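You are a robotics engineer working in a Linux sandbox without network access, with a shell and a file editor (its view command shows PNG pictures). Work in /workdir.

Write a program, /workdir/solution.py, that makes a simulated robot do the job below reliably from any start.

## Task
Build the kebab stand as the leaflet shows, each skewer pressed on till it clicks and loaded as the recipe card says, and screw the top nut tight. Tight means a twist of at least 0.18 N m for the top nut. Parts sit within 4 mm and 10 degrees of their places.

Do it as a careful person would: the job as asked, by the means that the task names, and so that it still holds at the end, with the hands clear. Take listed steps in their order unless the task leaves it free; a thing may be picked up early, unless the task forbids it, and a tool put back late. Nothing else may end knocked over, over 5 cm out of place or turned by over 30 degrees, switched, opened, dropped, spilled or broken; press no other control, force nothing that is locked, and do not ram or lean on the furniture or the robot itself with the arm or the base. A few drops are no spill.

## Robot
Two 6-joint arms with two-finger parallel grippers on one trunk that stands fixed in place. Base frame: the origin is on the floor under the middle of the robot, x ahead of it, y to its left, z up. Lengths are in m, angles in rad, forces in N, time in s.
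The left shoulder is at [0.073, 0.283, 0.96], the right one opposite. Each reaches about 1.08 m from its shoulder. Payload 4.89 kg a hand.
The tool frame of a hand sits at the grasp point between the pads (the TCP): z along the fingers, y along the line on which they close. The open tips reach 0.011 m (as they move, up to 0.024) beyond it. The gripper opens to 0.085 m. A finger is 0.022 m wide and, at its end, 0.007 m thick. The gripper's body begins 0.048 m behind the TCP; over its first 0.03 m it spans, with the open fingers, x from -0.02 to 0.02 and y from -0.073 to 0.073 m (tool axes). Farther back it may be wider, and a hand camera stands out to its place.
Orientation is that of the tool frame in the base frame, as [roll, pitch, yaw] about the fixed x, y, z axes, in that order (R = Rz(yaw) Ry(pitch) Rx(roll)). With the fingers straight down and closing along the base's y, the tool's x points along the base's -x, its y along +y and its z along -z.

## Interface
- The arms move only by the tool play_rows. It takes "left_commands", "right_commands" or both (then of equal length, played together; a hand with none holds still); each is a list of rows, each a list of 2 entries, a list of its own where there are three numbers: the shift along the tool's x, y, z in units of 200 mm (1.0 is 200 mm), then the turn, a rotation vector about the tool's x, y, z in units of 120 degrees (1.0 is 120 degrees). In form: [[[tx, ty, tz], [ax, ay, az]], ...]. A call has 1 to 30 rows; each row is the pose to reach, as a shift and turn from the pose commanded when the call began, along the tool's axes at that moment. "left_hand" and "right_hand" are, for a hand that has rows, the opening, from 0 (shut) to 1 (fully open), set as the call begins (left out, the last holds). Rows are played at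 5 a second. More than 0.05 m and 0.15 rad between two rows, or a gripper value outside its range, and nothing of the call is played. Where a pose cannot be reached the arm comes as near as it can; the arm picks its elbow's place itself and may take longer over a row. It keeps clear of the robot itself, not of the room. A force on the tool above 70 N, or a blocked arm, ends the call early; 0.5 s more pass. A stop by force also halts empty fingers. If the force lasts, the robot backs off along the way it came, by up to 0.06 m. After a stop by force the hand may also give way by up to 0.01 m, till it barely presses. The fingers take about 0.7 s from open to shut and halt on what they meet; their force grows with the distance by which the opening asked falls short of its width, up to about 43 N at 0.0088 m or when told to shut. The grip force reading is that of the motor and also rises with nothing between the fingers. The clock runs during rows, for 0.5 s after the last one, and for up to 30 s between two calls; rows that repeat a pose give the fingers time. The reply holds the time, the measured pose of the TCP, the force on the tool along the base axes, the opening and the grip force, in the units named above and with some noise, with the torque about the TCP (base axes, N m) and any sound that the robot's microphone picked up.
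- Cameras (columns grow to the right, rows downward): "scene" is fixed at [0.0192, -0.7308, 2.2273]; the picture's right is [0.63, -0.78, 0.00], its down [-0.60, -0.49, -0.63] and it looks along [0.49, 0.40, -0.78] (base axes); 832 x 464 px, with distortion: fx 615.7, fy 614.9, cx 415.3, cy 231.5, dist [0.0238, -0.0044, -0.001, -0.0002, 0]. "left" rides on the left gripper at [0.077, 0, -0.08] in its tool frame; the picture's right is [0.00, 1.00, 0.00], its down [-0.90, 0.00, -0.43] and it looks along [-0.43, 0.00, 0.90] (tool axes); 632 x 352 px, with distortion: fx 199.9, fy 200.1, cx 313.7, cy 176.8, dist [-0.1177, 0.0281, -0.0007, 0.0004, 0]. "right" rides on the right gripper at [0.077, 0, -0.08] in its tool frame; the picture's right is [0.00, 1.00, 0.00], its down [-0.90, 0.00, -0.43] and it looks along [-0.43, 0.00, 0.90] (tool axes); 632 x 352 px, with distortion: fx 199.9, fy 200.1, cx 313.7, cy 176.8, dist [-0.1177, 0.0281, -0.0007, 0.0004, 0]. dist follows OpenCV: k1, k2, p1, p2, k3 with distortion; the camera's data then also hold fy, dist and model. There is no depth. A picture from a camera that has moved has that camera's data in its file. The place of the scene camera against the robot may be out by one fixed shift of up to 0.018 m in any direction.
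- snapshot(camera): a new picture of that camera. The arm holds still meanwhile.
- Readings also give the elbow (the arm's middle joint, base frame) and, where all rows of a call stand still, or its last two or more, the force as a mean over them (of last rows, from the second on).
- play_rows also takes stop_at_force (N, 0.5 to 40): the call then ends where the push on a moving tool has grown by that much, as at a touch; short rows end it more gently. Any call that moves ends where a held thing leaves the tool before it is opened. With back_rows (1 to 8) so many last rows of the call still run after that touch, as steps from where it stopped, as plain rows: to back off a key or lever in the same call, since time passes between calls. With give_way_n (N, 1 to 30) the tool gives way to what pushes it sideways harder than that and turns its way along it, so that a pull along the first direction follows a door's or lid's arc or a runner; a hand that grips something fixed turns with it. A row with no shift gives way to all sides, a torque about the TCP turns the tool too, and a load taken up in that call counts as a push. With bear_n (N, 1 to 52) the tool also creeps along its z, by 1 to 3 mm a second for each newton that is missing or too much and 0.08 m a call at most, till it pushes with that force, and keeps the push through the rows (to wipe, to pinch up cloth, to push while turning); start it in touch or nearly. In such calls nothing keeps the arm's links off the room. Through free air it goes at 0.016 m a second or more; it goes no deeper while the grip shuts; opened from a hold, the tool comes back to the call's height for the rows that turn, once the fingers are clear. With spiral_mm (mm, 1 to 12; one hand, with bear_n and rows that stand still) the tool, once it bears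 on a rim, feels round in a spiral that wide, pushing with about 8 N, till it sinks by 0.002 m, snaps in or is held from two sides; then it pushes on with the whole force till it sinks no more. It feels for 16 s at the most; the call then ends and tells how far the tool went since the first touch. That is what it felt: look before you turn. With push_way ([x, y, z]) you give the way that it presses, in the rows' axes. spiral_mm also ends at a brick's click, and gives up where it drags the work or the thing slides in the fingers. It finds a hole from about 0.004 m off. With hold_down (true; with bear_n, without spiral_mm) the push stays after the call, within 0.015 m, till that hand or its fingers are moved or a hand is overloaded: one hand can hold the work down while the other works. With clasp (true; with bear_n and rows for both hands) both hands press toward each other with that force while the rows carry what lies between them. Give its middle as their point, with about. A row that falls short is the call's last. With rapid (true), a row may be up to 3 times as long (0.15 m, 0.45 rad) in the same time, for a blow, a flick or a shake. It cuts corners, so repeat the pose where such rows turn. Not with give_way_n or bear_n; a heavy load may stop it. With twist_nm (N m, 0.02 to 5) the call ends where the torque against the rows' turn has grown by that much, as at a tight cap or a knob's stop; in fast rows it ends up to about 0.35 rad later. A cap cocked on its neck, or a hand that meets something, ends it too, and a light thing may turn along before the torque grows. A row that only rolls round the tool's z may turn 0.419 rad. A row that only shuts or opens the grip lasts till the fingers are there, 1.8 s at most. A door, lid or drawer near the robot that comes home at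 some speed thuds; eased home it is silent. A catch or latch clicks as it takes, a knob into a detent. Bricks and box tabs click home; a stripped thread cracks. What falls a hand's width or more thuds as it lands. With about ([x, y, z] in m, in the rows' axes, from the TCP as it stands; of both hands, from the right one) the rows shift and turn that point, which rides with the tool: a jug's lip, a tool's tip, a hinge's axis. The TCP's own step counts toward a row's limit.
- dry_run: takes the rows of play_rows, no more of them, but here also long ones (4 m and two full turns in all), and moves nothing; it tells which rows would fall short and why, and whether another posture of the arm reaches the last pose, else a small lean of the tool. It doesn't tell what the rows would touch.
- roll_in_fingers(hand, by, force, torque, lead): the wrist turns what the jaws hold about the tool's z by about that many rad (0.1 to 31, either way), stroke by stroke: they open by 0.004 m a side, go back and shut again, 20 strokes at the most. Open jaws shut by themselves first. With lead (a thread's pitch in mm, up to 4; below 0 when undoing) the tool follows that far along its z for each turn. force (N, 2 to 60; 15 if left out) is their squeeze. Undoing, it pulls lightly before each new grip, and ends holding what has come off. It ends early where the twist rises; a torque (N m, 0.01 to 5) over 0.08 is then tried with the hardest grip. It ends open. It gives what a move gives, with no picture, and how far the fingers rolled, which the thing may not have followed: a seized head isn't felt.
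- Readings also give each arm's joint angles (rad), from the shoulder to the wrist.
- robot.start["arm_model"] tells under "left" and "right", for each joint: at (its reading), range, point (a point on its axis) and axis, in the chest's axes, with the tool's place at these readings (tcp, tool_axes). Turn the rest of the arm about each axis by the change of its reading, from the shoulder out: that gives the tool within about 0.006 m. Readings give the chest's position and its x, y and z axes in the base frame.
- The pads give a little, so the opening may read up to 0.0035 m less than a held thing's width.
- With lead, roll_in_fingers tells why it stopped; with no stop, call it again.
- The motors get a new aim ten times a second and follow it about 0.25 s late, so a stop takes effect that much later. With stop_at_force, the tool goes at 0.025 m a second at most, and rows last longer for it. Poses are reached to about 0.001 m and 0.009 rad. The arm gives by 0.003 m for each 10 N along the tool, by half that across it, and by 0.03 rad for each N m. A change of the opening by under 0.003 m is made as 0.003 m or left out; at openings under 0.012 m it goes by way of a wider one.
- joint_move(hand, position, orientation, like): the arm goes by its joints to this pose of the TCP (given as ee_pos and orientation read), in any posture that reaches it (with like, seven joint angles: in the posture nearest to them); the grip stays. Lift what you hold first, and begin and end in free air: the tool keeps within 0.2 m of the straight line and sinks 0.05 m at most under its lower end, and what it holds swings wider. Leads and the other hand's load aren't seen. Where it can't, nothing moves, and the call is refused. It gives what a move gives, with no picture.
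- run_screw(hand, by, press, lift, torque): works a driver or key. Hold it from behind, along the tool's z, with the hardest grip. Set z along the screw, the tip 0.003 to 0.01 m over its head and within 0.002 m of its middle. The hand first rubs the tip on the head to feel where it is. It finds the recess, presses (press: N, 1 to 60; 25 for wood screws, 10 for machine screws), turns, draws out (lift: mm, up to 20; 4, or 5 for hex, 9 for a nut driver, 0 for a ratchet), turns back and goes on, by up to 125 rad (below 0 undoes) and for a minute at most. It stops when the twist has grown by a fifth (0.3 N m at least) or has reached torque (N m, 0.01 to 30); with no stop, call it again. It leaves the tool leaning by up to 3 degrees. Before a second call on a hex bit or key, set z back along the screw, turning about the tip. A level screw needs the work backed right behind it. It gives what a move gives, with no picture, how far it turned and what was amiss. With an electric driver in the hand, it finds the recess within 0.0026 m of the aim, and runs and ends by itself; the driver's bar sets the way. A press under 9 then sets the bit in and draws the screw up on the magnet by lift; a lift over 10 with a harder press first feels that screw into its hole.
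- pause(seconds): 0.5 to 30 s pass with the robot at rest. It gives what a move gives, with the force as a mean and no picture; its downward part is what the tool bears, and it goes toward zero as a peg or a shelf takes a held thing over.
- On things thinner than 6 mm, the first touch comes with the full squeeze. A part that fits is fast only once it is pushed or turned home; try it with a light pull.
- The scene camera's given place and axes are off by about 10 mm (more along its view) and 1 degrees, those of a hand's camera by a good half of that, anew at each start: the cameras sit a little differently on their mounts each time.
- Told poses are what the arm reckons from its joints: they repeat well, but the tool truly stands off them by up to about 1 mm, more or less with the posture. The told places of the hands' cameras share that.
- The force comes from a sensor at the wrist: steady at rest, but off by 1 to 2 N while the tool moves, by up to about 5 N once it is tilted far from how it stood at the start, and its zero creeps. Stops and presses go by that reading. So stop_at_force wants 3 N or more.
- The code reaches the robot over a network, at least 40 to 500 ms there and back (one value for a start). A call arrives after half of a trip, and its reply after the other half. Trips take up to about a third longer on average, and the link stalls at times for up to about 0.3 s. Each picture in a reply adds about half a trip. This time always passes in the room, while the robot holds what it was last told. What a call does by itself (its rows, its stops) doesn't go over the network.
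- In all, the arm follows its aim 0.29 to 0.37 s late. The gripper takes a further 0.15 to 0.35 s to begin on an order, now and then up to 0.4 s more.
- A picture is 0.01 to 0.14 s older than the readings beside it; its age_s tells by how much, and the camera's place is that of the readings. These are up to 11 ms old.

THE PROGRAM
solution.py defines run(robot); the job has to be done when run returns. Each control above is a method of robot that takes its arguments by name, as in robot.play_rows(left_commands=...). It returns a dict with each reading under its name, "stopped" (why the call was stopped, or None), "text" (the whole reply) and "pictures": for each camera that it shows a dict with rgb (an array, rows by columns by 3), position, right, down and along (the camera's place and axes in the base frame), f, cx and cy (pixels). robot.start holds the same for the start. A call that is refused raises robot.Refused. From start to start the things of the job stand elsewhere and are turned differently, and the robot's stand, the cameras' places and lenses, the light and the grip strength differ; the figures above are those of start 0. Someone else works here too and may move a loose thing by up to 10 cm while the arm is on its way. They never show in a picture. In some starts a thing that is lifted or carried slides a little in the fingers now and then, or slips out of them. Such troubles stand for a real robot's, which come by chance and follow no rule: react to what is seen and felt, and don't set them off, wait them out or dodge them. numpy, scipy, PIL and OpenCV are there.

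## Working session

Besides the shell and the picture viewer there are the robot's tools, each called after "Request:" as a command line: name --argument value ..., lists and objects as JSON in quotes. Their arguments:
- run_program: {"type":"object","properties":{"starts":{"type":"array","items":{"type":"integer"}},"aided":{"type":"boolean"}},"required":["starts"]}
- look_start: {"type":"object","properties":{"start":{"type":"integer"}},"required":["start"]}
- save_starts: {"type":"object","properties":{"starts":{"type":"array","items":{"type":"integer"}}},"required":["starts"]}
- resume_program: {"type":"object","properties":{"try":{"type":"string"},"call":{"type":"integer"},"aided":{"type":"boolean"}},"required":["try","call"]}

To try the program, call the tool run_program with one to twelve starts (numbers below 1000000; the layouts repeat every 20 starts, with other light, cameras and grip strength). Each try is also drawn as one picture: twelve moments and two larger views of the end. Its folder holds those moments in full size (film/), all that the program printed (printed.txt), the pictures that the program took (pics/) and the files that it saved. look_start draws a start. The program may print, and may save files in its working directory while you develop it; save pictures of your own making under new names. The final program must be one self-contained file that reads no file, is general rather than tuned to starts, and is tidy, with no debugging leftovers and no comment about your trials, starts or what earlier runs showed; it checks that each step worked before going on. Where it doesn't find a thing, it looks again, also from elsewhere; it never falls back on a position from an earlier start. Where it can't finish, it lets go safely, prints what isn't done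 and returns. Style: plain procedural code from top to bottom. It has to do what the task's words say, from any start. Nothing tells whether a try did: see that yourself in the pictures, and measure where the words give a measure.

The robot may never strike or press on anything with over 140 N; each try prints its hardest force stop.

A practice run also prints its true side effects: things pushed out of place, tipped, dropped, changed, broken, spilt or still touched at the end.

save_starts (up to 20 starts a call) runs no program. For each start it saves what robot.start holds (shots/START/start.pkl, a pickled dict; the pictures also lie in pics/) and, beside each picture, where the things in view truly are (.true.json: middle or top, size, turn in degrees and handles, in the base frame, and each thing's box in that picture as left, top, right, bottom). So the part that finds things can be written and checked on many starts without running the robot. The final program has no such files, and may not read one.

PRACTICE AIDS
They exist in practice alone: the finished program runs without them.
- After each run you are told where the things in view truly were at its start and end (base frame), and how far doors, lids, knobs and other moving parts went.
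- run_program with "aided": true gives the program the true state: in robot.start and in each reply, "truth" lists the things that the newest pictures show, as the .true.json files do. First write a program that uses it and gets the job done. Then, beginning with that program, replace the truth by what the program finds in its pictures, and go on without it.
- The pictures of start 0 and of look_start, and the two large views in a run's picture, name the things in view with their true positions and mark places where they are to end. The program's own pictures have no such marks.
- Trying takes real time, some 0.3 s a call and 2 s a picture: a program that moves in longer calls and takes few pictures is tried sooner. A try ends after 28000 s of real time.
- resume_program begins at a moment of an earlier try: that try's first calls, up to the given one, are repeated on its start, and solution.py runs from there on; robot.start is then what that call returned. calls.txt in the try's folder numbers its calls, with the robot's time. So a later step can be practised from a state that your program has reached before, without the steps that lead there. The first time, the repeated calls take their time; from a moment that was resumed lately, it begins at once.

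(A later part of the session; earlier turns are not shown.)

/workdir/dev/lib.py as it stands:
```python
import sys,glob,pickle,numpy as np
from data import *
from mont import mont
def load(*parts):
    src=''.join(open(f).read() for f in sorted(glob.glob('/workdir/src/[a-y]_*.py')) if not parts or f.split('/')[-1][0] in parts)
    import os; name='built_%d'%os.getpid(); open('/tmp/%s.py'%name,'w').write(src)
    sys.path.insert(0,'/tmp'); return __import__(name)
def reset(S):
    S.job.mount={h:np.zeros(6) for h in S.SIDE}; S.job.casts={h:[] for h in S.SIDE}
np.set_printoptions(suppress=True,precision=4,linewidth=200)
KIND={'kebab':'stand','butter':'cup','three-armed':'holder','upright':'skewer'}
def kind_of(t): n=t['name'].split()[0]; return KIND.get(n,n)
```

Request:
run_program --starts '[1040,1041,1042,1043,1044,1045,1046,1047,1048,1049,1050,1051]' --aided true

```text
start 1040: the program ran to its end; ended at 1289 s after 602 calls; force stops 0; side effects: none; picture: runs/040_start1040/film.png
truly, at the start (base frame, m): kebab stand middle [0.847, -0.027, 0.826], turned -91.0 degrees; corn wheel middle [0.694, 0.452, 0.753], turned 173.0 degrees; onion round middle [0.675, 0.08, 0.748], turned -133.0 degrees; courgette round middle [0.726, 0.338, 0.755], turned 138.0 degrees; tomato chunk middle [0.993, 0.124, 0.759], turned -79.0 degrees; courgette round middle [1.038, -0.06, 0.749], turned -23.0 degrees; tomato chunk middle [0.8, 0.451, 0.751], turned 34.0 degrees; corn wheel middle [0.724, 0.234, 0.76], turned 81.0 degrees; onion round middle [0.903, 0.183, 0.756], turned 77.0 degrees; onion round middle [0.847, 0.339, 0.756], turned 48.0 degrees; courgette round middle [0.985, 0.366, 0.757], turned 34.0 degrees; tomato chunk middle [1.013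, 0.242, 0.759], turned 85.0 degrees; corn wheel middle [0.803, 0.181, 0.761], turned 148.0 degrees; three-armed holder middle [0.914, -0.289, 0.749], turned 106.0 degrees; butter cup middle [0.942, -0.453, 0.751], turned 15.0 degrees; upright skewer middle [0.723, -0.229, 0.811], turned -90.0 degrees
truly, at the end (base frame, m): kebab stand middle [0.847, -0.028, 0.826], turned -90.0 degrees; corn wheel middle [0.822, 0.046, 0.781], turned 178.0 degrees; onion round middle [0.821, -0.044, 0.844], turned -133.0 degrees; courgette round middle [0.822, 0.046, 0.821], turned 49.0 degrees; tomato chunk middle [0.822, 0.047, 0.841], turned -101.0 degrees; courgette round middle [0.82, -0.044, 0.778], turned -12.0 degrees; tomato chunk middle [0.82, -0.043, 0.798], turned 38.0 degrees; corn wheel middle [0.899, 0.0, 0.839], turned 81.0 degrees; onion round middle [0.822, 0.047, 0.803], turned 77.0 degrees; onion round middle [0.898, 0.001, 0.777], turned 46.0 degrees; courgette round middle [0.9, 0.001, 0.795], turned 23.0 degrees; tomato chunk middle [0.898, 0.001, 0.815], turned 101.0 degrees; corn wheel middle [0.821, -0.044, 0.822], turned 150.0 degrees; three-armed holder middle [0.84, -0.01, 0.869], turned 149.0 degrees; butter cup middle [0.847, 0.002, 0.889], turned 15.0 degrees; upright skewer middle [0.821, -0.044, 0.816], turned -90.0 degrees
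#601 END real 1596 ALL IN PLACE

start 1041: the program ran to its end; ended at 1272 s after 546 calls; force stops 0; side effects: none; picture: runs/040_start1041/film.png
truly, at the start (base frame, m): kebab stand middle [0.755, -0.115, 0.826], turned -172.0 degrees; corn wheel middle [0.747, 0.297, 0.761], turned -99.0 degrees; onion round middle [0.623, 0.232, 0.753], turned -8.0 degrees; courgette round middle [0.889, 0.092, 0.757], turned -70.0 degrees; tomato chunk middle [0.936, 0.002, 0.751], turned 157.0 degrees; courgette round middle [0.843, 0.028, 0.749], turned 2.0 degrees; tomato chunk middle [0.824, 0.168, 0.759], turned -46.0 degrees; corn wheel middle [0.702, 0.046, 0.753], turned 116.0 degrees; onion round middle [0.699, 0.182, 0.756], turned -74.0 degrees; onion round middle [0.812, 0.442, 0.748], turned 171.0 degrees; courgette round middle [0.89, 0.402, 0.749], turned 162.0 degrees; tomato chunk middle [0.817, 0.25, 0.759], turned -14.0 degrees; corn wheel middle [0.693, 0.423, 0.753], turned 75.0 degrees; three-armed holder middle [0.871, -0.362, 0.749], turned -10.0 degrees; butter cup middle [0.721, -0.58, 0.751], turned -60.0 degrees; upright skewer middle [0.707, -0.293, 0.811], turned -107.0 degrees
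truly, at the end (base frame, m): kebab stand middle [0.754, -0.115, 0.826], turned -173.0 degrees; corn wheel middle [0.79, -0.163, 0.839], turned -101.0 degrees; onion round middle [0.736, -0.091, 0.844], turned -11.0 degrees; courgette round middle [0.825, -0.08, 0.821], turned -67.0 degrees; tomato chunk middle [0.826, -0.079, 0.841], turned 126.0 degrees; courgette round middle [0.789, -0.163, 0.795], turned 0.0 degrees; tomato chunk middle [0.789, -0.163, 0.815], turned -43.0 degrees; corn wheel middle [0.825, -0.079, 0.781], turned 86.0 degrees; onion round middle [0.791, -0.163, 0.777], turned -76.0 degrees; onion round middle [0.824, -0.081, 0.803], turned 173.0 degrees; courgette round middle [0.735, -0.091, 0.778], turned 164.0 degrees; tomato chunk middle [0.735, -0.09, 0.798], turned -9.0 degrees; corn wheel middle [0.735, -0.091, 0.822], turned 76.0 degrees; three-armed holder middle [0.794, -0.103, 0.869], turned -51.0 degrees; butter cup middle [0.783, -0.111, 0.889], turned -64.0 degrees; upright skewer middle [0.736, -0.091, 0.816], turned -106.0 degrees
#545 END real 1578 ALL IN PLACE

start 1042: the program ran to its end; ended at 1456 s after 633 calls; force stops 0; side effects: none; picture: runs/040_start1042/film.png
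truly, at the start (base frame, m): kebab stand middle [0.84, -0.1, 0.826], turned -90.0 degrees; corn wheel middle [0.693, 0.105, 0.759], turned -54.0 degrees; onion round middle [0.875, 0.066, 0.756], turned 4.0 degrees; courgette round middle [0.696, 0.203, 0.754], turned 94.0 degrees; tomato chunk middle [0.995, -0.168, 0.751], turned -85.0 degrees; courgette round middle [1.009, 0.269, 0.757], turned -76.0 degrees; tomato chunk middle [0.99, -0.107, 0.751], turned 170.0 degrees; corn wheel middle [0.703, -0.008, 0.753], turned 171.0 degrees; onion round middle [0.779, 0.145, 0.756], turned -167.0 degrees; onion round middle [0.996, 0.174, 0.756], turned 142.0 degrees; courgette round middle [0.86, 0.408, 0.749], turned 163.0 degrees; tomato chunk middle [0.897, 0.283, 0.759], turned -13.0 degrees; corn wheel middle [0.728, 0.327, 0.761], turned 60.0 degrees; three-armed holder middle [0.914, -0.38, 0.749], turned 66.0 degrees; butter cup middle [0.824, -0.583, 0.751], turned 87.0 degrees; upright skewer middle [0.698, -0.289, 0.811], turned -80.0 degrees
truly, at the end (base frame, m): kebab stand middle [0.84, -0.101, 0.826], turned -91.0 degrees; corn wheel middle [0.893, -0.072, 0.839], turned -2.0 degrees; onion round middle [0.816, -0.025, 0.803], turned 3.0 degrees; courgette round middle [0.893, -0.073, 0.795], turned 101.0 degrees; tomato chunk middle [0.891, -0.072, 0.815], turned -102.0 degrees; courgette round middle [0.815, -0.025, 0.821], turned -98.0 degrees; tomato chunk middle [0.815, -0.025, 0.841], turned 31.0 degrees; corn wheel middle [0.814, -0.116, 0.822], turned 172.0 degrees; onion round middle [0.893, -0.072, 0.777], turned -169.0 degrees; onion round middle [0.814, -0.116, 0.844], turned 145.0 degrees; courgette round middle [0.814, -0.115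, 0.778], turned 168.0 degrees; tomato chunk middle [0.813, -0.115, 0.798], turned -26.0 degrees; corn wheel middle [0.814, -0.025, 0.781], turned 61.0 degrees; three-armed holder middle [0.834, -0.06, 0.869], turned 30.0 degrees; butter cup middle [0.84, -0.072, 0.889], turned 87.0 degrees; upright skewer middle [0.814, -0.116, 0.816], turned -81.0 degrees
#632 END real 1694 ALL IN PLACE

start 1043: the program ran to its end; ended at 1369 s after 617 calls; force stops 0; side effects: none; picture: runs/040_start1043/film.png
truly, at the start (base frame, m): kebab stand middle [0.726, -0.204, 0.826], turned -90.0 degrees; corn wheel middle [0.616, 0.305, 0.753], turned -110.0 degrees; onion round middle [0.573, -0.258, 0.748], turned -6.0 degrees; courgette round middle [0.586, 0.02, 0.756], turned 78.0 degrees; tomato chunk middle [0.868, -0.096, 0.751], turned 24.0 degrees; courgette round middle [0.986, 0.268, 0.749], turned 162.0 degrees; tomato chunk middle [0.638, 0.2, 0.759], turned 31.0 degrees; corn wheel middle [0.755, 0.205, 0.761], turned -24.0 degrees; onion round middle [0.773, 0.088, 0.756], turned -83.0 degrees; onion round middle [0.842, -0.008, 0.756], turned -4.0 degrees; courgette round middle [0.879, 0.196, 0.757], turned -164.0 degrees; tomato chunk middle [0.838, 0.307, 0.751], turned -161.0 degrees; corn wheel middle [0.597, 0.125, 0.761], turned 49.0 degrees; three-armed holder middle [0.754, -0.413, 0.749], turned 84.0 degrees; butter cup middle [0.87, -0.626, 0.751], turned -136.0 degrees; upright skewer middle [0.651, -0.409, 0.811], turned -88.0 degrees
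truly, at the end (base frame, m): kebab stand middle [0.726, -0.205, 0.826], turned -92.0 degrees; corn wheel middle [0.699, -0.221, 0.822], turned -112.0 degrees; onion round middle [0.778, -0.179, 0.777], turned -8.0 degrees; courgette round middle [0.703, -0.13, 0.821], turned 75.0 degrees; tomato chunk middle [0.699, -0.221, 0.798], turned 23.0 degrees; courgette round middle [0.778, -0.177, 0.795], turned 157.0 degrees; tomato chunk middle [0.778, -0.177, 0.815], turned 31.0 degrees; corn wheel middle [0.779, -0.178, 0.839], turned -30.0 degrees; onion round middle [0.702, -0.129, 0.803], turned -85.0 degrees; onion round middle [0.7, -0.22, 0.844], turned -8.0 degrees; courgette round middle [0.7, -0.22, 0.778], turned -165.0 degrees; tomato chunk middle [0.704, -0.129, 0.841], turned -161.0 degrees; corn wheel middle [0.704, -0.13, 0.781], turned 43.0 degrees; three-armed holder middle [0.72, -0.187, 0.869], turned 148.0 degrees; butter cup middle [0.726, -0.176, 0.889], turned -138.0 degrees; upright skewer middle [0.699, -0.22, 0.816], turned -90.0 degrees
#616 END real 1638 ALL IN PLACE

start 1044: the program ran to its end; ended at 1413 s after 606 calls; force stops 0; side effects: none; picture: runs/040_start1044/film.png
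truly, at the start (base frame, m): kebab stand middle [0.777, -0.019, 0.826], turned -5.0 degrees; corn wheel middle [0.57, 0.02, 0.753], turned 116.0 degrees; onion round middle [0.785, 0.489, 0.748], turned 90.0 degrees; courgette round middle [0.855, 0.277, 0.757], turned -109.0 degrees; tomato chunk middle [0.763, 0.272, 0.759], turned 111.0 degrees; courgette round middle [0.724, 0.188, 0.757], turned -115.0 degrees; tomato chunk middle [0.953, 0.19, 0.751], turned -134.0 degrees; corn wheel middle [0.6, 0.352, 0.761], turned -100.0 degrees; onion round middle [0.574, 0.214, 0.756], turned -91.0 degrees; onion round middle [0.602, 0.273, 0.756], turned 94.0 degrees; courgette round middle [0.753, 0.372, 0.757], turned 98.0 degrees; tomato chunk middle [0.963, 0.365, 0.751], turned -35.0 degrees; corn wheel middle [0.706, 0.491, 0.753], turned -111.0 degrees; three-armed holder middle [0.797, -0.211, 0.749], turned 111.0 degrees; butter cup middle [0.868, -0.357, 0.751], turned -49.0 degrees; upright skewer middle [0.608, -0.182, 0.811], turned -67.0 degrees
truly, at the end (base frame, m): kebab stand middle [0.777, -0.021, 0.826], turned -6.0 degrees; corn wheel middle [0.753, 0.034, 0.839], turned 116.0 degrees; onion round middle [0.754, 0.033, 0.777], turned 94.0 degrees; courgette round middle [0.754, 0.034, 0.795], turned -104.0 degrees; tomato chunk middle [0.754, 0.035, 0.815], turned 110.0 degrees; courgette round middle [0.7, -0.038, 0.821], turned -116.0 degrees; tomato chunk middle [0.699, -0.038, 0.841], turned -134.0 degrees; corn wheel middle [0.789, -0.049, 0.822], turned -99.0 degrees; onion round middle [0.789, -0.048, 0.844], turned -92.0 degrees; onion round middle [0.699, -0.038, 0.803], turned 91.0 degrees; courgette round middle [0.789, -0.048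, 0.778], turned 99.0 degrees; tomato chunk middle [0.79, -0.047, 0.798], turned -34.0 degrees; corn wheel middle [0.7, -0.038, 0.781], turned -118.0 degrees; three-armed holder middle [0.736, -0.023, 0.869], turned 115.0 degrees; butter cup middle [0.748, -0.017, 0.889], turned -52.0 degrees; upright skewer middle [0.79, -0.048, 0.816], turned -69.0 degrees
#605 END real 1696 ALL IN PLACE

start 1045: the program ran to its end; ended at 1720 s after 773 calls; force stops 0; side effects: kebab tomato1 broken; kebab tomato2 broken; picture: runs/040_start1045/film.png
truly, at the start (base frame, m): kebab stand middle [0.84, -0.05, 0.826], turned -90.0 degrees; corn wheel middle [0.851, 0.111, 0.757], turned -7.0 degrees; onion round middle [0.982, -0.03, 0.748], turned -92.0 degrees; courgette round middle [1.03, 0.152, 0.749], turned 87.0 degrees; tomato chunk middle [0.935, 0.153, 0.759], turned 71.0 degrees; courgette round middle [0.694, 0.354, 0.757], turned 56.0 degrees; tomato chunk middle [0.795, 0.391, 0.759], turned 76.0 degrees; corn wheel middle [0.685, 0.263, 0.76], turned 87.0 degrees; onion round middle [0.681, 0.06, 0.748], turned 88.0 degrees; onion round middle [0.874, 0.36, 0.756], turned -43.0 degrees; courgette round middle [0.871, 0.225, 0.757], turned 123.0 degrees; tomato chunk middle [0.703, 0.139, 0.759], turned -36.0 degrees; corn wheel middle [0.991, 0.472, 0.753], turned 92.0 degrees; three-armed holder middle [0.851, -0.275, 0.749], turned 104.0 degrees; butter cup middle [0.809, -0.444, 0.751], turned -95.0 degrees; upright skewer middle [0.715, -0.234, 0.811], turned -91.0 degrees
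truly, at the end (base frame, m): kebab stand middle [0.84, -0.05, 0.826], turned -90.0 degrees; corn wheel middle [0.815, -0.066, 0.822], turned -6.0 degrees; onion round middle [0.761, 0.099, 0.748], turned -32.0 degrees; courgette round middle [0.815, 0.025, 0.821], turned 53.0 degrees; tomato chunk middle [0.935, 0.153, 0.759], turned 71.0 degrees; courgette round middle [0.814, -0.066, 0.778], turned 62.0 degrees; tomato chunk middle [0.892, -0.02, 0.815], turned 65.0 degrees; corn wheel middle [0.685, 0.263, 0.76], turned 87.0 degrees; onion round middle [0.892, -0.02, 0.777], turned 88.0 degrees; onion round middle [0.814, 0.025, 0.803], turned -48.0 degrees; courgette round middle [0.891, -0.02, 0.795], turned 123.0 degrees; tomato chunk middle [0.815, -0.066, 0.798], turned -36.0 degrees; corn wheel middle [0.814, 0.025, 0.781], turned 29.0 degrees; three-armed holder middle [0.851, -0.275, 0.749], turned 104.0 degrees; butter cup middle [0.809, -0.444, 0.751], turned -95.0 degrees; upright skewer middle [0.814, -0.065, 0.816], turned -92.0 degrees
#769 Not done: the fingers have not got the tomato. 12 of the 18 things are on the stand, and the nut is not tight.
#772 END real 1437 MISSING hol0.869 cup0.889 tom0.841 cor0.839 oni0.844

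start 1046: the program ran to its end; ended at 1191 s after 552 calls; force stops 0; side effects: none; picture: runs/040_start1046/film.png
truly, at the start (base frame, m): kebab stand middle [0.74, -0.1, 0.826], turned -90.0 degrees; corn wheel middle [0.725, 0.102, 0.761], turned 170.0 degrees; onion round middle [0.902, -0.156, 0.748], turned 106.0 degrees; courgette round middle [0.792, 0.085, 0.757], turned 107.0 degrees; tomato chunk middle [0.594, -0.024, 0.751], turned -88.0 degrees; courgette round middle [0.92, -0.015, 0.749], turned -60.0 degrees; tomato chunk middle [0.879, 0.355, 0.751], turned -52.0 degrees; corn wheel middle [0.627, 0.093, 0.758], turned 38.0 degrees; onion round middle [0.893, 0.242, 0.756], turned 91.0 degrees; onion round middle [0.742, 0.22, 0.756], turned -3.0 degrees; courgette round middle [0.914, 0.156, 0.757], turned -39.0 degrees; tomato chunk middle [0.73, 0.43, 0.751], turned 142.0 degrees; corn wheel middle [0.557, 0.367, 0.753], turned 87.0 degrees; three-armed holder middle [0.695, -0.502, 0.749], turned 93.0 degrees; butter cup middle [0.858, -0.31, 0.751], turned -71.0 degrees; upright skewer middle [0.652, -0.271, 0.811], turned -100.0 degrees
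truly, at the end (base frame, m): kebab stand middle [0.74, -0.1, 0.826], turned -90.0 degrees; corn wheel middle [0.714, -0.116, 0.822], turned 171.0 degrees; onion round middle [0.714, -0.116, 0.844], turned 104.0 degrees; courgette round middle [0.793, -0.07, 0.795], turned 106.0 degrees; tomato chunk middle [0.715, -0.025, 0.841], turned -91.0 degrees; courgette round middle [0.715, -0.025, 0.821], turned -71.0 degrees; tomato chunk middle [0.793, -0.07, 0.815], turned -54.0 degrees; corn wheel middle [0.793, -0.071, 0.839], turned 34.0 degrees; onion round middle [0.792, -0.07, 0.777], turned 94.0 degrees; onion round middle [0.715, -0.025, 0.803], turned 0.0 degrees; courgette round middle [0.714, -0.116, 0.778], turned -36.0 degrees; tomato chunk middle [0.714, -0.114, 0.798], turned 143.0 degrees; corn wheel middle [0.715, -0.026, 0.781], turned 90.0 degrees; three-armed holder middle [0.734, -0.083, 0.869], turned 150.0 degrees; butter cup middle [0.74, -0.071, 0.889], turned -73.0 degrees; upright skewer middle [0.714, -0.115, 0.816], turned -100.0 degrees
#551 END real 1538 ALL IN PLACE

start 1047: the program ran to its end; ended at 1397 s after 648 calls; force stops 0; side effects: none; picture: runs/040_start1047/film.png
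truly, at the start (base frame, m): kebab stand middle [0.734, -0.204, 0.826], turned -88.0 degrees; corn wheel middle [0.941, -0.12, 0.753], turned 162.0 degrees; onion round middle [0.789, 0.212, 0.756], turned -102.0 degrees; courgette round middle [0.9, 0.289, 0.749], turned -171.0 degrees; tomato chunk middle [0.884, 0.009, 0.759], turned 4.0 degrees; courgette round middle [0.778, 0.112, 0.757], turned 51.0 degrees; tomato chunk middle [0.96, 0.089, 0.751], turned -96.0 degrees; corn wheel middle [0.589, -0.06, 0.753], turned -87.0 degrees; onion round middle [0.906, 0.203, 0.753], turned -167.0 degrees; onion round middle [0.663, 0.22, 0.756], turned 64.0 degrees; courgette round middle [0.579, 0.114, 0.754], turned 50.0 degrees; tomato chunk middle [0.684, 0.327, 0.751], turned 99.0 degrees; corn wheel middle [0.668, 0.108, 0.761], turned 48.0 degrees; three-armed holder middle [0.764, -0.422, 0.749], turned 8.0 degrees; butter cup middle [0.675, -0.563, 0.751], turned -141.0 degrees; upright skewer middle [0.652, -0.371, 0.811], turned -86.0 degrees
truly, at the end (base frame, m): kebab stand middle [0.733, -0.206, 0.826], turned -88.0 degrees; corn wheel middle [0.785, -0.175, 0.839], turned 164.0 degrees; onion round middle [0.704, -0.133, 0.803], turned -100.0 degrees; courgette round middle [0.784, -0.176, 0.795], turned -164.0 degrees; tomato chunk middle [0.784, -0.175, 0.815], turned 1.0 degrees; courgette round middle [0.708, -0.222, 0.778], turned 52.0 degrees; tomato chunk middle [0.704, -0.132, 0.841], turned -93.0 degrees; corn wheel middle [0.704, -0.132, 0.781], turned -93.0 degrees; onion round middle [0.707, -0.223, 0.844], turned 168.0 degrees; onion round middle [0.784, -0.176, 0.777], turned 62.0 degrees; courgette round middle [0.704, -0.133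, 0.821], turned 47.0 degrees; tomato chunk middle [0.707, -0.221, 0.798], turned 95.0 degrees; corn wheel middle [0.707, -0.222, 0.822], turned 48.0 degrees; three-armed holder middle [0.725, -0.166, 0.869], turned 32.0 degrees; butter cup middle [0.732, -0.177, 0.889], turned -140.0 degrees; upright skewer middle [0.708, -0.222, 0.816], turned -86.0 degrees
#647 END real 1639 ALL IN PLACE

start 1048: the program ran to its end; ended at 1502 s after 644 calls; force stops 0; side effects: none; picture: runs/040_start1048/film.png
truly, at the start (base frame, m): kebab stand middle [0.698, -0.158, 0.826], turned -4.0 degrees; corn wheel middle [0.879, -0.096, 0.753], turned 124.0 degrees; onion round middle [0.703, 0.08, 0.756], turned -43.0 degrees; courgette round middle [0.811, -0.018, 0.749], turned -179.0 degrees; tomato chunk middle [0.912, -0.179, 0.751], turned -164.0 degrees; courgette round middle [0.593, 0.342, 0.749], turned -109.0 degrees; tomato chunk middle [0.824, 0.341, 0.751], turned 158.0 degrees; corn wheel middle [0.88, 0.205, 0.761], turned 143.0 degrees; onion round middle [0.777, 0.092, 0.756], turned 99.0 degrees; onion round middle [0.772, 0.184, 0.756], turned -156.0 degrees; courgette round middle [0.95, 0.343, 0.749], turned -109.0 degrees; tomato chunk middle [0.847, 0.07, 0.759], turned -72.0 degrees; corn wheel middle [0.742, -0.013, 0.753], turned 108.0 degrees; three-armed holder middle [0.828, -0.344, 0.749], turned -43.0 degrees; butter cup middle [0.622, -0.539, 0.751], turned -62.0 degrees; upright skewer middle [0.653, -0.32, 0.811], turned -110.0 degrees
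truly, at the end (base frame, m): kebab stand middle [0.698, -0.159, 0.826], turned -4.0 degrees; corn wheel middle [0.622, -0.179, 0.781], turned 126.0 degrees; onion round middle [0.621, -0.179, 0.803], turned -41.0 degrees; courgette round middle [0.623, -0.18, 0.821], turned 171.0 degrees; tomato chunk middle [0.712, -0.187, 0.798], turned -165.0 degrees; courgette round middle [0.673, -0.104, 0.795], turned -105.0 degrees; tomato chunk middle [0.673, -0.104, 0.815], turned 160.0 degrees; corn wheel middle [0.713, -0.187, 0.822], turned 143.0 degrees; onion round middle [0.712, -0.186, 0.844], turned 99.0 degrees; onion round middle [0.673, -0.105, 0.777], turned -137.0 degrees; courgette round middle [0.713, -0.187, 0.778], turned -109.0 degrees; tomato chunk middle [0.623, -0.179, 0.841], turned -73.0 degrees; corn wheel middle [0.673, -0.104, 0.839], turned 109.0 degrees; three-armed holder middle [0.671, -0.144, 0.869], turned -4.0 degrees; butter cup middle [0.67, -0.157, 0.889], turned -50.0 degrees; upright skewer middle [0.712, -0.186, 0.816], turned -116.0 degrees
#643 END real 1676 ALL IN PLACE

start 1049: the program ran to its end; ended at 1509 s after 696 calls; force stops 0; side effects: none; picture: runs/040_start1049/film.png
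truly, at the start (base frame, m): kebab stand middle [0.74, -0.15, 0.826], turned -90.0 degrees; corn wheel middle [0.595, -0.183, 0.753], turned 10.0 degrees; onion round middle [0.888, -0.102, 0.748], turned -93.0 degrees; courgette round middle [0.874, 0.075, 0.757], turned 136.0 degrees; tomato chunk middle [0.823, 0.351, 0.751], turned 126.0 degrees; courgette round middle [0.788, 0.193, 0.757], turned 83.0 degrees; tomato chunk middle [0.609, -0.024, 0.751], turned -65.0 degrees; corn wheel middle [0.579, 0.219, 0.758], turned -6.0 degrees; onion round middle [0.696, 0.363, 0.748], turned -169.0 degrees; onion round middle [0.916, 0.34, 0.748], turned 104.0 degrees; courgette round middle [0.621, 0.108, 0.757], turned -98.0 degrees; tomato chunk middle [0.888, -0.019, 0.751], turned -45.0 degrees; corn wheel middle [0.585, 0.297, 0.759], turned 104.0 degrees; three-armed holder middle [0.59, -0.571, 0.749], turned 158.0 degrees; butter cup middle [0.738, -0.433, 0.751], turned -161.0 degrees; upright skewer middle [0.605, -0.345, 0.811], turned -96.0 degrees
truly, at the end (base frame, m): kebab stand middle [0.74, -0.149, 0.826], turned -90.0 degrees; corn wheel middle [0.714, -0.074, 0.781], turned 9.0 degrees; onion round middle [0.793, -0.119, 0.777], turned -37.0 degrees; courgette round middle [0.714, -0.074, 0.821], turned 133.0 degrees; tomato chunk middle [0.715, -0.165, 0.798], turned 127.0 degrees; courgette round middle [0.792, -0.118, 0.795], turned 79.0 degrees; tomato chunk middle [0.793, -0.119, 0.815], turned -62.0 degrees; corn wheel middle [0.793, -0.119, 0.839], turned -3.0 degrees; onion round middle [0.715, -0.075, 0.803], turned -169.0 degrees; onion round middle [0.713, -0.165, 0.844], turned 104.0 degrees; courgette round middle [0.714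, -0.164, 0.778], turned -99.0 degrees; tomato chunk middle [0.714, -0.074, 0.841], turned -80.0 degrees; corn wheel middle [0.715, -0.165, 0.822], turned 104.0 degrees; three-armed holder middle [0.734, -0.13, 0.869], turned 149.0 degrees; butter cup middle [0.741, -0.12, 0.889], turned -162.0 degrees; upright skewer middle [0.714, -0.164, 0.816], turned -96.0 degrees
#695 END real 1738 ALL IN PLACE

start 1050: the program ran to its end; ended at 1465 s after 681 calls; force stops 0; side effects: none; picture: runs/040_start1050/film.png
truly, at the start (base frame, m): kebab stand middle [0.79, -0.05, 0.826], turned -90.0 degrees; corn wheel middle [0.669, 0.131, 0.761], turned 28.0 degrees; onion round middle [0.929, 0.048, 0.748], turned 144.0 degrees; courgette round middle [0.97, 0.274, 0.749], turned -19.0 degrees; tomato chunk middle [0.883, 0.496, 0.751], turned 77.0 degrees; courgette round middle [0.868, 0.345, 0.757], turned -114.0 degrees; tomato chunk middle [0.82, 0.182, 0.759], turned 13.0 degrees; corn wheel middle [0.634, 0.029, 0.753], turned 21.0 degrees; onion round middle [0.742, 0.28, 0.756], turned 89.0 degrees; onion round middle [0.693, 0.398, 0.753], turned 10.0 degrees; courgette round middle [0.801, 0.111, 0.755], turned 19.0 degrees; tomato chunk middle [0.804, 0.432, 0.751], turned -27.0 degrees; corn wheel middle [0.665, 0.253, 0.761], turned -164.0 degrees; three-armed holder middle [0.852, -0.36, 0.749], turned -25.0 degrees; butter cup middle [0.779, -0.532, 0.751], turned -178.0 degrees; upright skewer middle [0.692, -0.215, 0.811], turned -85.0 degrees
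truly, at the end (base frame, m): kebab stand middle [0.79, -0.049, 0.826], turned -90.0 degrees; corn wheel middle [0.765, -0.065, 0.822], turned 28.0 degrees; onion round middle [0.763, 0.024, 0.803], turned 135.0 degrees; courgette round middle [0.842, -0.021, 0.795], turned -14.0 degrees; tomato chunk middle [0.765, -0.065, 0.798], turned 81.0 degrees; courgette round middle [0.765, -0.065, 0.778], turned -132.0 degrees; tomato chunk middle [0.764, 0.025, 0.841], turned 14.0 degrees; corn wheel middle [0.843, -0.02, 0.839], turned 17.0 degrees; onion round middle [0.842, -0.02, 0.777], turned 90.0 degrees; onion round middle [0.764, -0.065, 0.844], turned 15.0 degrees; courgette round middle [0.765, 0.026, 0.821], turned 21.0 degrees; tomato chunk middle [0.842, -0.019, 0.815], turned -26.0 degrees; corn wheel middle [0.764, 0.025, 0.781], turned -160.0 degrees; three-armed holder middle [0.784, -0.008, 0.869], turned 30.0 degrees; butter cup middle [0.79, -0.02, 0.889], turned -178.0 degrees; upright skewer middle [0.764, -0.065, 0.816], turned -84.0 degrees
#680 END real 1688 ALL IN PLACE

start 1051: the program ran to its end; ended at 1583 s after 691 calls; force stops 0; side effects: none; picture: runs/040_start1051/film.png
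truly, at the start (base frame, m): kebab stand middle [0.846, -0.158, 0.826], turned 108.0 degrees; corn wheel middle [0.687, 0.044, 0.761], turned -94.0 degrees; onion round middle [0.857, 0.352, 0.748], turned 170.0 degrees; courgette round middle [1.024, 0.156, 0.749], turned 98.0 degrees; tomato chunk middle [0.987, 0.055, 0.751], turned 167.0 degrees; courgette round middle [0.827, 0.256, 0.757], turned 97.0 degrees; tomato chunk middle [0.633, 0.231, 0.757], turned 170.0 degrees; corn wheel middle [0.655, 0.126, 0.761], turned 149.0 degrees; onion round middle [0.77, 0.129, 0.756], turned 92.0 degrees; onion round middle [0.778, 0.344, 0.748], turned 77.0 degrees; courgette round middle [0.658, -0.052, 0.749], turned 29.0 degrees; tomato chunk middle [0.927, 0.269, 0.759], turned 80.0 degrees; corn wheel middle [0.673, 0.307, 0.758], turned -101.0 degrees; three-armed holder middle [0.821, -0.422, 0.749], turned -161.0 degrees; butter cup middle [0.7, -0.547, 0.751], turned -81.0 degrees; upright skewer middle [0.68, -0.305, 0.811], turned -94.0 degrees
truly, at the end (base frame, m): kebab stand middle [0.846, -0.157, 0.826], turned 108.0 degrees; corn wheel middle [0.894, -0.22, 0.781], turned -98.0 degrees; onion round middle [0.894, -0.221, 0.803], turned 173.0 degrees; courgette round middle [0.894, -0.22, 0.821], turned 99.0 degrees; tomato chunk middle [0.893, -0.22, 0.841], turned 167.0 degrees; courgette round middle [0.804, -0.201, 0.795], turned 91.0 degrees; tomato chunk middle [0.805, -0.2, 0.815], turned 172.0 degrees; corn wheel middle [0.866, -0.134, 0.822], turned 150.0 degrees; onion round middle [0.805, -0.2, 0.777], turned 97.0 degrees; onion round middle [0.866, -0.134, 0.844], turned 75.0 degrees; courgette round middle [0.866, -0.134, 0.778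], turned 28.0 degrees; tomato chunk middle [0.866, -0.135, 0.798], turned 72.0 degrees; corn wheel middle [0.805, -0.201, 0.839], turned -101.0 degrees; three-armed holder middle [0.865, -0.193, 0.869], turned -133.0 degrees; butter cup middle [0.855, -0.184, 0.889], turned -85.0 degrees; upright skewer middle [0.866, -0.134, 0.816], turned -94.0 degrees
#690 END real 1783 ALL IN PLACE
```

```bash
cd /workdir; grep -c . runs/040_*/log.txt >/dev/null; for f in runs/040_*; do echo "$f: $(grep -h '^Trouble' $f/log.txt | cut -c10-70 | tr '\n' ';')"; done; grep -n -A14 "TAKE tomato" runs/040_start1045/log.txt | cut -c1-170 | head -70; echo; grep -h "hand=0.4 " runs/040_*/log.txt | awk '{print $(NF-1), $NF}' | tr '\n' ';'
```

```text
runs/040_start1040: 
runs/040_start1041: 
runs/040_start1042: the onion is no longer where it was. #413;
runs/040_start1043: the corn is no longer where it was. #366;
runs/040_start1044: the tomato is no longer where it was. #239;
runs/040_start1045: the fingers have not got the tomato. #268;the fingers have not got the tomato. #417;the fingers have not got the tomato. #466;the fingers have not got the tomato. #518;the fingers have not got the tomato. #569;the fingers have not got the tomato. #618;the fingers have not got the tomato. #669;the fingers have not got the tomato. #720;the fingers have not got the tomato. #769;
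runs/040_start1046: 
runs/040_start1047: the skewer has slid down in the fingers. #59;the onion is no longer where it was. #431;
runs/040_start1048: the skewer has slid down in the fingers. #117;the onion is no longer where it was. #214;
runs/040_start1049: the skewer has slid down in the fingers. #90;the onion slipped out of the right hand. #222;
runs/040_start1050: the skewer has slid down in the fingers. #59;the courgette slipped out of the left hand. #242;
runs/040_start1051: the fingers have not got the courgette. #235;
137:#258 real 520 TAKE tomato [0.795 0.392 0.748] left tilt -5 yaw 80 -> 80 stand rel 0.843 cost 1.6
138-  #261 t546 l hand=0.635 [0.7959 0.3921 0.829 ] F [0.4, 0.1, -0.6] Tz 0.01 w 0.0547 0.1  
139-  #262 measure tomato q0.96 moved [-0.5 -0.2  0. ] 0.0 err [-0.3  0.4  0. ] tilt 0
140-  #264 t550 l stop=4 [0.795  0.3933 0.7741] F [0.1, -0.1, -0.5] Tz 0.03 w 0.0547 0.0  
141-  #266 t554 l hand=0.4 [0.7953 0.3919 0.775 ] F [0.0, -0.1, 0.0] Tz 0.02 w 0.0336 0.1 STOP  the held thing left the tool; the com 
142-  #267 t556 l  [0.7954 0.3919 0.7752] F [0.0, -0.1, -0.3] Tz 0.02 w 0.0336 0.2  
143-  #268 t557 l  [0.7954 0.3919 0.7752] F [-0.2, -0.2, -0.4] Tz 0.02 w 0.0336 0.0  
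144-Trouble: the fingers have not got the tomato. #268
145-#268 real 538 BACK_OFF 
146-  #269 t559 l hand=0.56 [0.7954 0.3919 0.7752] F [0.2, -0.3, -0.6] Tz 0.01 w 0.0477 0.1  
147-#270 real 542 SURVEY 
148-  #271 t564 l hand=1.0 [0.7955 0.3917 0.9606] F [0.3, -0.5, -1.1] Tz -0.01 w 0.0851 0.1  
149-  #286 t595 r hand=1.0 [ 0.5006 -0.5003  1.0487] F [0.2, 0.0, 0.4] Tz 0.01 w 0.0851 0.0  
150-#310 real 604 TAKE_STOCK 
151-   mount {'right': array([-0.01  ,  0.0044,  0.0094,  0.0098, -0.0005, -0.0076]), 'left': array([0.0062, 0.0036, 0.0239, 0.0024, 0.0096, 0.0002])} 
--
155:#310 real 623 TAKE tomato [0.703 0.14  0.748] right tilt 0 yaw 90 -> 90 stand rel 0.821 cost 1.6
156-  #312 t666 r hand=0.635 [0.7028 0.1392 0.8288] F [0.0, -0.3, 1.0] Tz 0.0 w 0.0541 0.0  
157-  #313 measure tomato q1.00 moved [-0.6 -0.7  0. ] 0.0 err [-0.8 -0.   0. ] tilt 0
158-  #315 t671 r stop=4 [0.7023 0.1389 0.7743] F [-0.3, -0.6, 0.7] Tz 0.02 w 0.0541 0.1  
159-  #316 t673 r hand=0.4 [0.7023 0.1388 0.7747] F [-0.1, -0.4, 0.4] Tz 0.02 w 0.0358 8.0  
160-  #317 t675 r  [0.7023 0.1388 0.7747] F [-0.1, -0.5, 1.1] Tz 0.03 w 0.0358 7.5  
161-  #318 measure tomato q0.75 moved [-0.3 -0.3  0. ] 0.0 err [-1.1 -0.3  0. ] tilt 0
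162-  #322 held tomato in bring_over_rod: err [-1.1  0.2  0. ] tilt 0
163-  #322 measure stand q1.00 moved [ 0.3 -0.2  0. ] -0.0 err [-0.7  1.4  0. ] yaw 0.1 tilt 0
164-  #324 t688 r stop=4 [ 0.8143 -0.0642  0.8949] F [-0.3, -0.8, 0.3] Tz 0.02 w 0.0358 7.7  
165-  #325 t690 r stop=4 [ 0.8143 -0.0642  0.8475] F [-0.4, 0.3, 0.2] Tz 0.01 w 0.0358 8.0  
166-  #326 t692 r hand=0.635 [ 0.8142 -0.0642  0.8476] F [0.3, 0.1, 0.7] Tz 0.01 w 0.0541 0.0  
167-#328 real 660 FIT_FOOD ('courgette', 0, 3)
168-#328 real 660 TAKE courgette [1.03  0.153 0.74 ] left tilt -25 yaw 140 -> 110 stand rel 0.839 cost 1.9
169-  #332 t708 l hand=0.647 [1.0254 0.1585 0.8235] F [1.0, 0.5, -0.2] Tz -0.09 w 0.055 0.1  
--
181:#348 real 695 TAKE tomato [0.795 0.392 0.748] left tilt 15 yaw 10 -> 10 stand rel 0.844 cost 1.9
182-  #350 t742 l hand=0.635 [0.7924 0.3914 0.8304] F [0.4, -0.3, -0.4] Tz -0.01 w 0.0547 0.1  
183-  #351 measure tomato q0.62 moved [ 0.6 -0.5  0. ] 0.0 err [0.9 0.3 0. ] tilt 0
184-  #353 t748 l stop=4 [0.7924 0.3903 0.7755] F [0.9, -0.1, -0.1] Tz 0.01 w 0.0547 0.0  
185-  #354 t750 l hand=0.4 [0.7923 0.3902 0.7759] F [0.7, 0.1, -0.3] Tz -0.01 w 0.0365 8.8  
186-  #355 t751 l  [0.7924 0.3902 0.7759] F [0.5, 0.1, 0.0] Tz -0.01 w 0.0365 8.7  
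187-  #356 measure tomato q0.64 moved [0.8 0.9 0. ] 0.0 err [1.7 1.2 0. ] tilt 0
188-  #360 held tomato in bring_over_rod: err [ 1.9  2.2 -0.1] tilt 1
189-  #360 measure stand q0.97 moved [ 0.2 -0.3  0. ] 0.3 err [0.2 1.1 0. ] yaw 0.3 tilt 0
190-  #364 t767 l stop=4 [ 0.8881 -0.0212  0.9   ] F [1.2, 0.0, -1.0] Tz -0.01 w 0.0365 8.5 STOP  the force on the tool changed by as m 
191-  #365 t768 l hand=0.635 [ 0.8869 -0.0207  0.9   ] F [0.4, -0.1, -0.7] Tz 0.0 w 0.0544 0.0  
192-#367 real 726 FIT_FOOD ('corn', 2, 3)
193-#367 real 729 TAKE corn [0.851 0.117 0.745] left tilt 0 yaw -90 -> -90 [0.82 0.18] rel 0.748 cost 0.0
194-  #371 t783 l hand=0.729 [0.8501 0.1127 0.8262] F [0.3, 0.5, -0.4] Tz 0.01 w 0.0624 0.1  
195-  #372 measure corn q0.87 moved [ 1.3 -1.1  0. ] 0.0 err [1.  0.8 0.3] tilt 11
--
216:#408 real 790 TAKE tomato [0.935 0.154 0.748] left tilt -5 yaw 100 -> 100 stand rel 0.838 cost 1.1
217-  #412 t859 l hand=0.635 [0.9355 0.1543 0.8285] F [0.7, 0.1, -0.5] Tz 0.01 w 0.0544 0.0  
218-  #413 measure tomato q0.94 moved [-0.2 -1.   0. ] 0.0 err [-0.1 -0.1  0. ] tilt 0
219-  #415 t864 l stop=4 [0.9348 0.1541 0.7748] F [0.2, -0.7, -0.6] Tz 0.02 w 0.0544 0.0  
220-  #416 t866 l hand=0.4 [0.9343 0.1543 0.7738] F [0.3, -0.1, -1.2] Tz 0.02 w 0.0368 0.1  
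221-  #417 t867 l  [0.9349 0.1545 0.7748] F [0.2, 0.1, -0.6] Tz 0.01 w 0.0346 0.0 STOP  the held thing left the tool; the com 
222-Trouble: the fingers have not got the tomato. #417
223-#417 real 804 BACK_OFF 
224-  #418 t868 l hand=0.572 [0.9349 0.1544 0.7748] F [0.4, -0.1, -0.5] Tz 0.01 w 0.0483 0.1  
225-#419 real 807 SURVEY 
226-  #420 t872 l hand=1.0 [0.9349 0.1545 0.8964] F [0.3, 0.6, -0.7] Tz -0.01 w 0.0851 0.2  
227-  #433 t902 r hand=1.0 [ 0.4998 -0.4985  1.0512] F [0.8, -0.6, 0.0] Tz 0.02 w 0.0851 0.0  
228-#457 real 867 TAKE_STOCK 
229-   mount {'right': array([-0.01  ,  0.0044,  0.0094,  0.0098, -0.0005, -0.0076]), 'left': array([0.0062, 0.0036, 0.0239, 0.0024, 0.0096, 0.0002])} 
230-    sta[ 0.839 -0.019] hol[ 0.863 -0.27 ] cup[ 0.808 -0.442] nut[ 0.99  -0.399] cor[0.689 0.264]/ oni[0.761 0.1  ] tom[0.935 0.154] rac[ 0.712 -0.278]
--
233:#457 real 876 TAKE tomato [0.936 0.154 0.748] left tilt -5 yaw 100 -> 100 stand rel 0.838 cost 1.2
234-  #461 t978 l hand=0.635 [0.935  0.1555 0.8284] F [0.4, 0.4, -0.2] Tz 0.0 w 0.0544 0.2  
235-  #462 measure tomato q0.66 moved [-0.5 -0.1  0. ] 0.0 err [0.1 0.6 0. ] tilt 0
236-  #464 t983 l stop=4 [0.9354 0.1546 0.7752] F [0.8, 0.3, -0.3] Tz 0.01 w 0.0544 0.1  
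237-  #465 t984 l hand=0.4 [0.9354 0.1546 0.7752] F [0.9, 0.2, -0.7] Tz 0.0 w 0.0346 0.1  
238-  #466 t986 l  [0.9354 0.1546 0.7752] F [0.7, 0.1, -0.7] Tz 0.01 w 0.0346 0.1  

0.0368 8.4;0.0368 8.6;0.0364 9.1;0.0365 10.0;0.0361 8.9;0.0365 7.6;0.0369 7.7;0.0369 7.5;0.0369 7.4;0.0367 7.9;0.036 7.1;0.0364 8.3;0.0374 8.3;0.0374 9.5;0.0374 10.1;the com;0.0358 8.0;0.0365 8.8;0.0368 0.1;0.0346 0.1;0.0346 0.2;0.0346 0.1;0.0346 0.0;0.0339 0.1;0.0339 0.1;0.0339 0.1;0.0369 7.7;0.0372 8.1;0.0369 6.4;0.0364 8.0;0.0367 8.2;0.0367 7.6;0.0368 7.4;0.0368 9.4;0.0368 8.5;0.0369 7.4;0.0369 8.3;0.0369 11.5;0.0365 10.2;0.0368 10.2;0.0365 11.7;0.0363 7.0;0.0367 10.1;0.0363 7.5;0.0363 7.8;0.0367 9.1;0.0363 9.2;
```

```bash
cd /workdir; for f in runs/020_* runs/026_* runs/034_* runs/040_*; do echo "${f#runs/}: max $(grep -h 'hand=0.0 ' $f/log.txt | awk '$(NF-1)>0.003{print $3, $NF}' | head -1) | $(grep -h -A1 'hand=0.4 ' $f/log.txt | grep -v '^--' | sed 's/.* t[0-9]* \([lr]\).* w \([0-9.]*\) \([0-9.]*\).*/\1\2,\3/; s/0\.0\([0-9]\)/\1/' | head -10 | tr '\n' ' ')"; done; grep -l broken runs/*/printed.txt; head -30 dev/g4.py; ls runs | cut -c1-3 | uniq -c | tr '\n' ' '
```

```text
020_start0: max r 39.9 | 
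020_start1: max r 41.2 | 
020_start10: max r 30.7 | 
020_start15: max r 36.1 | 
020_start2: max r 30.2 | 
020_start3: max r 30.0 | 
020_start4: max r 34.1 | 
020_start5: max r 34.6 | 
020_start6: max r 28.9 | 
020_start7: max r 30.1 | 
020_start8: max r 28.1 | 
020_start9: max r 32.9 | 
026_start0: max r 39.3 | l367,6.8 l367,6.9 l367,8.0 l367,7.6 l367,7.4 l367,7.4 
026_start11: max r 39.6 | l369,8.7 l369,8.1 r372,8.9 r369,8.6 l369,9.1 l369,7.6 r369,8.2 r369,7.5 l369,11.3 l369,10.9 
026_start12: max r 30.1 | l369,8.2 l369,8.4 l372,8.6 l372,9.0 r369,8.3 r369,8.6 l372,8.3 l372,8.0 
026_start13: max r 31.2 | r367,8.4 r367,8.5 r367,9.3 r367,8.8 l361,9.1 l361,8.8 r348,3.6 r348,4.3 
026_start14: max r 36.4 | l336,0.0 l336,0.0 l372,7.9 l372,7.6 l372,6.9 l372,7.0 l364,8.7 l364,7.8 
026_start15: max r 34.9 | l37,7.0 l37,7.3 l363,6.6 l363,6.5 r37,6.6 r37,6.8 l37,6.9 l37,6.7 r363,7.4 r363,7.0 
026_start2: max r 30.0 | l368,8.4 l368,7.6 r36,6.3 r36,6.4 r365,7.6 r365,7.6 
026_start3: max r 30.1 | 
026_start5: max r 34.7 | l373,7.5 l373,7.3 r373,7.0 r373,7.1 l368,7.0 l368,6.8 
026_start6: max r 28.9 | l372,7.7 l372,7.8 l372,8.1 l372,8.1 r372,7.0 r372,7.2 l372,7.2 l372,7.4 
026_start8: max r 27.8 | r364,7.2 r364,7.2 
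026_start9: max r 32.9 | l364,6.1 l364,6.9 r36,8.0 r36,7.3 r369,8.9 r369,9.3 
034_start1003: max r 33.1 | r373,9.8 r373,9.8 r364,9.0 r364,9.5 l367,8.7 l367,8.7 
034_start1004: max r 39.5 | l363,11.1 l363,9.9 l363,7.3 l363,7.8 l367,11.2 l367,11.0 
034_start1005: max r 38.7 | l395,1.3 l335,0.2 r341,0.6 r341,1.1 l343,0.1 l343,0.0 r341,0.8 r341,0.1 l343,0.0 l343,0.1 
034_start1006: max r 35.7 | l368,8.5 l368,8.9 l368,9.8 l368,9.1 l368,8.2 l368,8.0 
034_start1008: max r 32.6 | r365,8.4 r365,8.9 l371,8.8 l371,9.5 l346,0.0 l346,0.1 r346,0.2 r346,0.0 l346,0.0 l346,0.1 
034_start1013: max r 36.5 | 
034_start1014: max r 38.4 | l368,11.0 l368,11.0 l368,10.1 l368,10.1 l368,10.2 l368,10.6 
034_start1017: max r 30.1 | l344,0.1 l344,0.1 l344,0.0 l344,0.1 l344,0.0 l344,0.0 l344,0.1 l344,0.0 l344,0.1 l344,0.0 
034_start1019: max r 34.1 | l364,6.6 l364,6.9 l368,9.4 l368,9.0 l368,9.0 l368,9.1 l368,9.5 l368,9.5 
034_start1027: max r 29.4 | l372,7.1 l372,6.7 r369,8.2 r369,7.7 l369,6.4 l369,6.3 
034_start1036: max l 34.4 | l367,7.3 l367,8.0 l367,8.0 l367,7.8 l367,10.5 l367,8.9 
034_start1038: max r 39.8 | r365,10.9 r365,11.0 l372,8.4 l372,7.9 r367,9.5 r367,8.8 l367,7.5 l367,8.0 
040_start1040: max r 38.3 | l368,8.4 l368,8.3 l368,8.6 l368,8.6 l364,9.1 l364,8.9 
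040_start1041: max r 35.2 | l365,10.0 l365,10.0 l361,8.9 l361,9.1 l365,7.6 l365,7.8 
040_start1042: max r 34.0 | l369,7.7 l369,7.5 r369,7.5 r369,7.6 r369,7.4 r369,6.9 
040_start1043: max r 39.5 | r367,7.9 r367,8.6 r36,7.1 r364,6.9 l364,8.3 l364,8.4 
040_start1044: max r 34.7 | l374,8.3 l374,8.4 l374,9.5 l374,10.3 l374,10.1 l374,9.4 
040_start1045: max r 35.1 | l336,0.1 l336,0.2 r358,8.0 r358,7.5 l365,8.8 l365,8.7 l368,0.1 l346,0.0 l346,0.1 l346,0.1 
040_start1046: max r 29.5 | l369,7.7 l369,7.4 l372,8.1 l372,8.4 l369,6.4 l369,6.3 
040_start1047: max r 37.0 | l364,8.0 l364,8.4 r367,8.2 r367,8.3 l367,7.6 l367,7.5 
040_start1048: max r 33.2 | r368,7.4 r368,6.8 l368,9.4 l368,9.3 l368,8.5 l368,8.4 
040_start1049: max r 39.8 | l369,7.4 l369,8.1 r369,8.3 r369,8.9 r369,11.5 r369,11.7 
040_start1050: max r 36.6 | l365,10.2 l365,10.2 l368,10.2 l368,10.1 l365,11.7 l365,11.8 
040_start1051: max r 38.7 | l363,7.0 l363,8.0 r367,10.1 r367,10.4 l363,7.5 l363,7.2 r363,7.8 r363,7.3 l367,9.1 l367,9.0 
from lib import *
S=load(); J=S.job
def view_of(d):
    vars(J).update(d['job']); return S.make_view(d['hand'],d['pic'],d['tool'],d['width'])
out={'take':[],'thread':[]}
for run in sorted(glob.glob('/workdir/runs/'+(sys.argv[1] if len(sys.argv)>1 else '020')+'_start*')):
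    for f in sorted(glob.glob(run+'/v*.pk')):
        d=pickle.load(open(f,'rb')); h=d['job'].get('held')
        if not h or h.kind!='skewer' or d['ctx'] not in out: continue
        v=view_of(d); p=d['tool']@J.grasp
        drops=np.arange(-0.004,0.04,0.001)
        q=S.search_pose(S.outline('skewer'),p,[v],S.obstacles(),-np.outer(drops,S.UP))
        tr=[t for t in d['truth'] or [] if kind_of(t)=='skewer' and np.linalg.norm(np.subtract(t['centre'][:2],p[:2,3]))<0.01]
        out[d['ctx']].append('%s:%d %.0f%s'%(run.split('start')[1],d['n'],(p[2,3]-q[2,3])*1000,'(%.0f)'%((p[2,3]+0.066-tr[0]['centre'][2])*1000) if tr else ''))
for k,v in out.items(): print(k,', '.join(v))
      1 003       1 004       1 005       1 006       1 007       1 008       1 009       1 010      10 011      10 012       4 013       4 014       1 015       1 016       1 017       1 018       1 019      12 020       1 021       1 022       1 023       1 024       1 025      12 026       1 027       1 028       1 029       1 032       1 033      12 034       6 035       8 036       6 037       8 038       1 039      12 040 
```

```bash
cd /workdir; grep -n -A6 "^GRIP" src_020/c_plan.py; for r in runs/0{15,16,17,18,19,21,22,23,24,25,27,28,29,32,33}_*; do echo "$r $(cat $r/printed.txt $r/log.txt 2>/dev/null | grep -ci tomato) $(wc -l < $r/printed.txt)"; done; grep -n -B1 -A12 "^def close_on" runs/034_start1005/solution.py; grep -l -i "tomato" runs/00*/printed.txt runs/010*/printed.txt
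```

```text
5:GRIP = {  # height of the grip on the thing, its depth beyond the TCP, the thing's width there, opening to hold with
6-    "skewer": (0.112, 0.0, 0.005, 0.0), "holder": (0.015, 0.015, 0.024, 0.0),
7-    "cup": (0.010, 0.015, 0.054, 0.048), "nut": (0.017, 0.015, 0.033, 0.0),
8-    "corn": (0.010, 0.015, 0.048, 0.043), "onion": (0.011, 0.015, 0.045, 0.040),
9-    "courgette": (0.011, 0.015, 0.041, 0.036), "tomato": (0.011, 0.015, 0.040, 0.0362),
10-}
11-PLAY = 0.014                                # how much wider than a thing the fingers open for it
runs/015_start10 0 43
runs/016_start10 0 0
runs/017_start10 0 0
runs/018_start10 0 8
runs/019_start10 0 11
runs/021_start10 0 14
runs/022_start10 0 5
runs/023_start10 1 19
runs/024_start10 2 22
runs/025_start10 2 19
runs/027_start13 3 1
runs/028_start13 2 1
runs/029_start13 1 1
runs/032_start13 1 1
runs/033_start13 3 1
1158-
1159:def close_on(hand, kind):
1160-    if kind == "tomato":
1161-        set_opening(hand, GRIP[kind][2])        # it is soft, so the fingers must not strike it at speed
1162-    set_opening(hand, GRIP[kind][3])
1163-    wait(hand)
1164-    if not grips(hand, kind):
1165-        raise Trouble(f"the fingers have not got the {kind}")
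1166-
1167-
1168-def grip(thing, hand, planned, hover=HOVER):
1169-    """Look at a thing from close over it, and shut the fingers on it."""
1170-    kind, turns = thing.kind, TURNS.get(thing.kind, (0.0,))
1171-    travel(hand, planned + [0, 0, hover, 0, 0])
runs/003_start10/printed.txt
```

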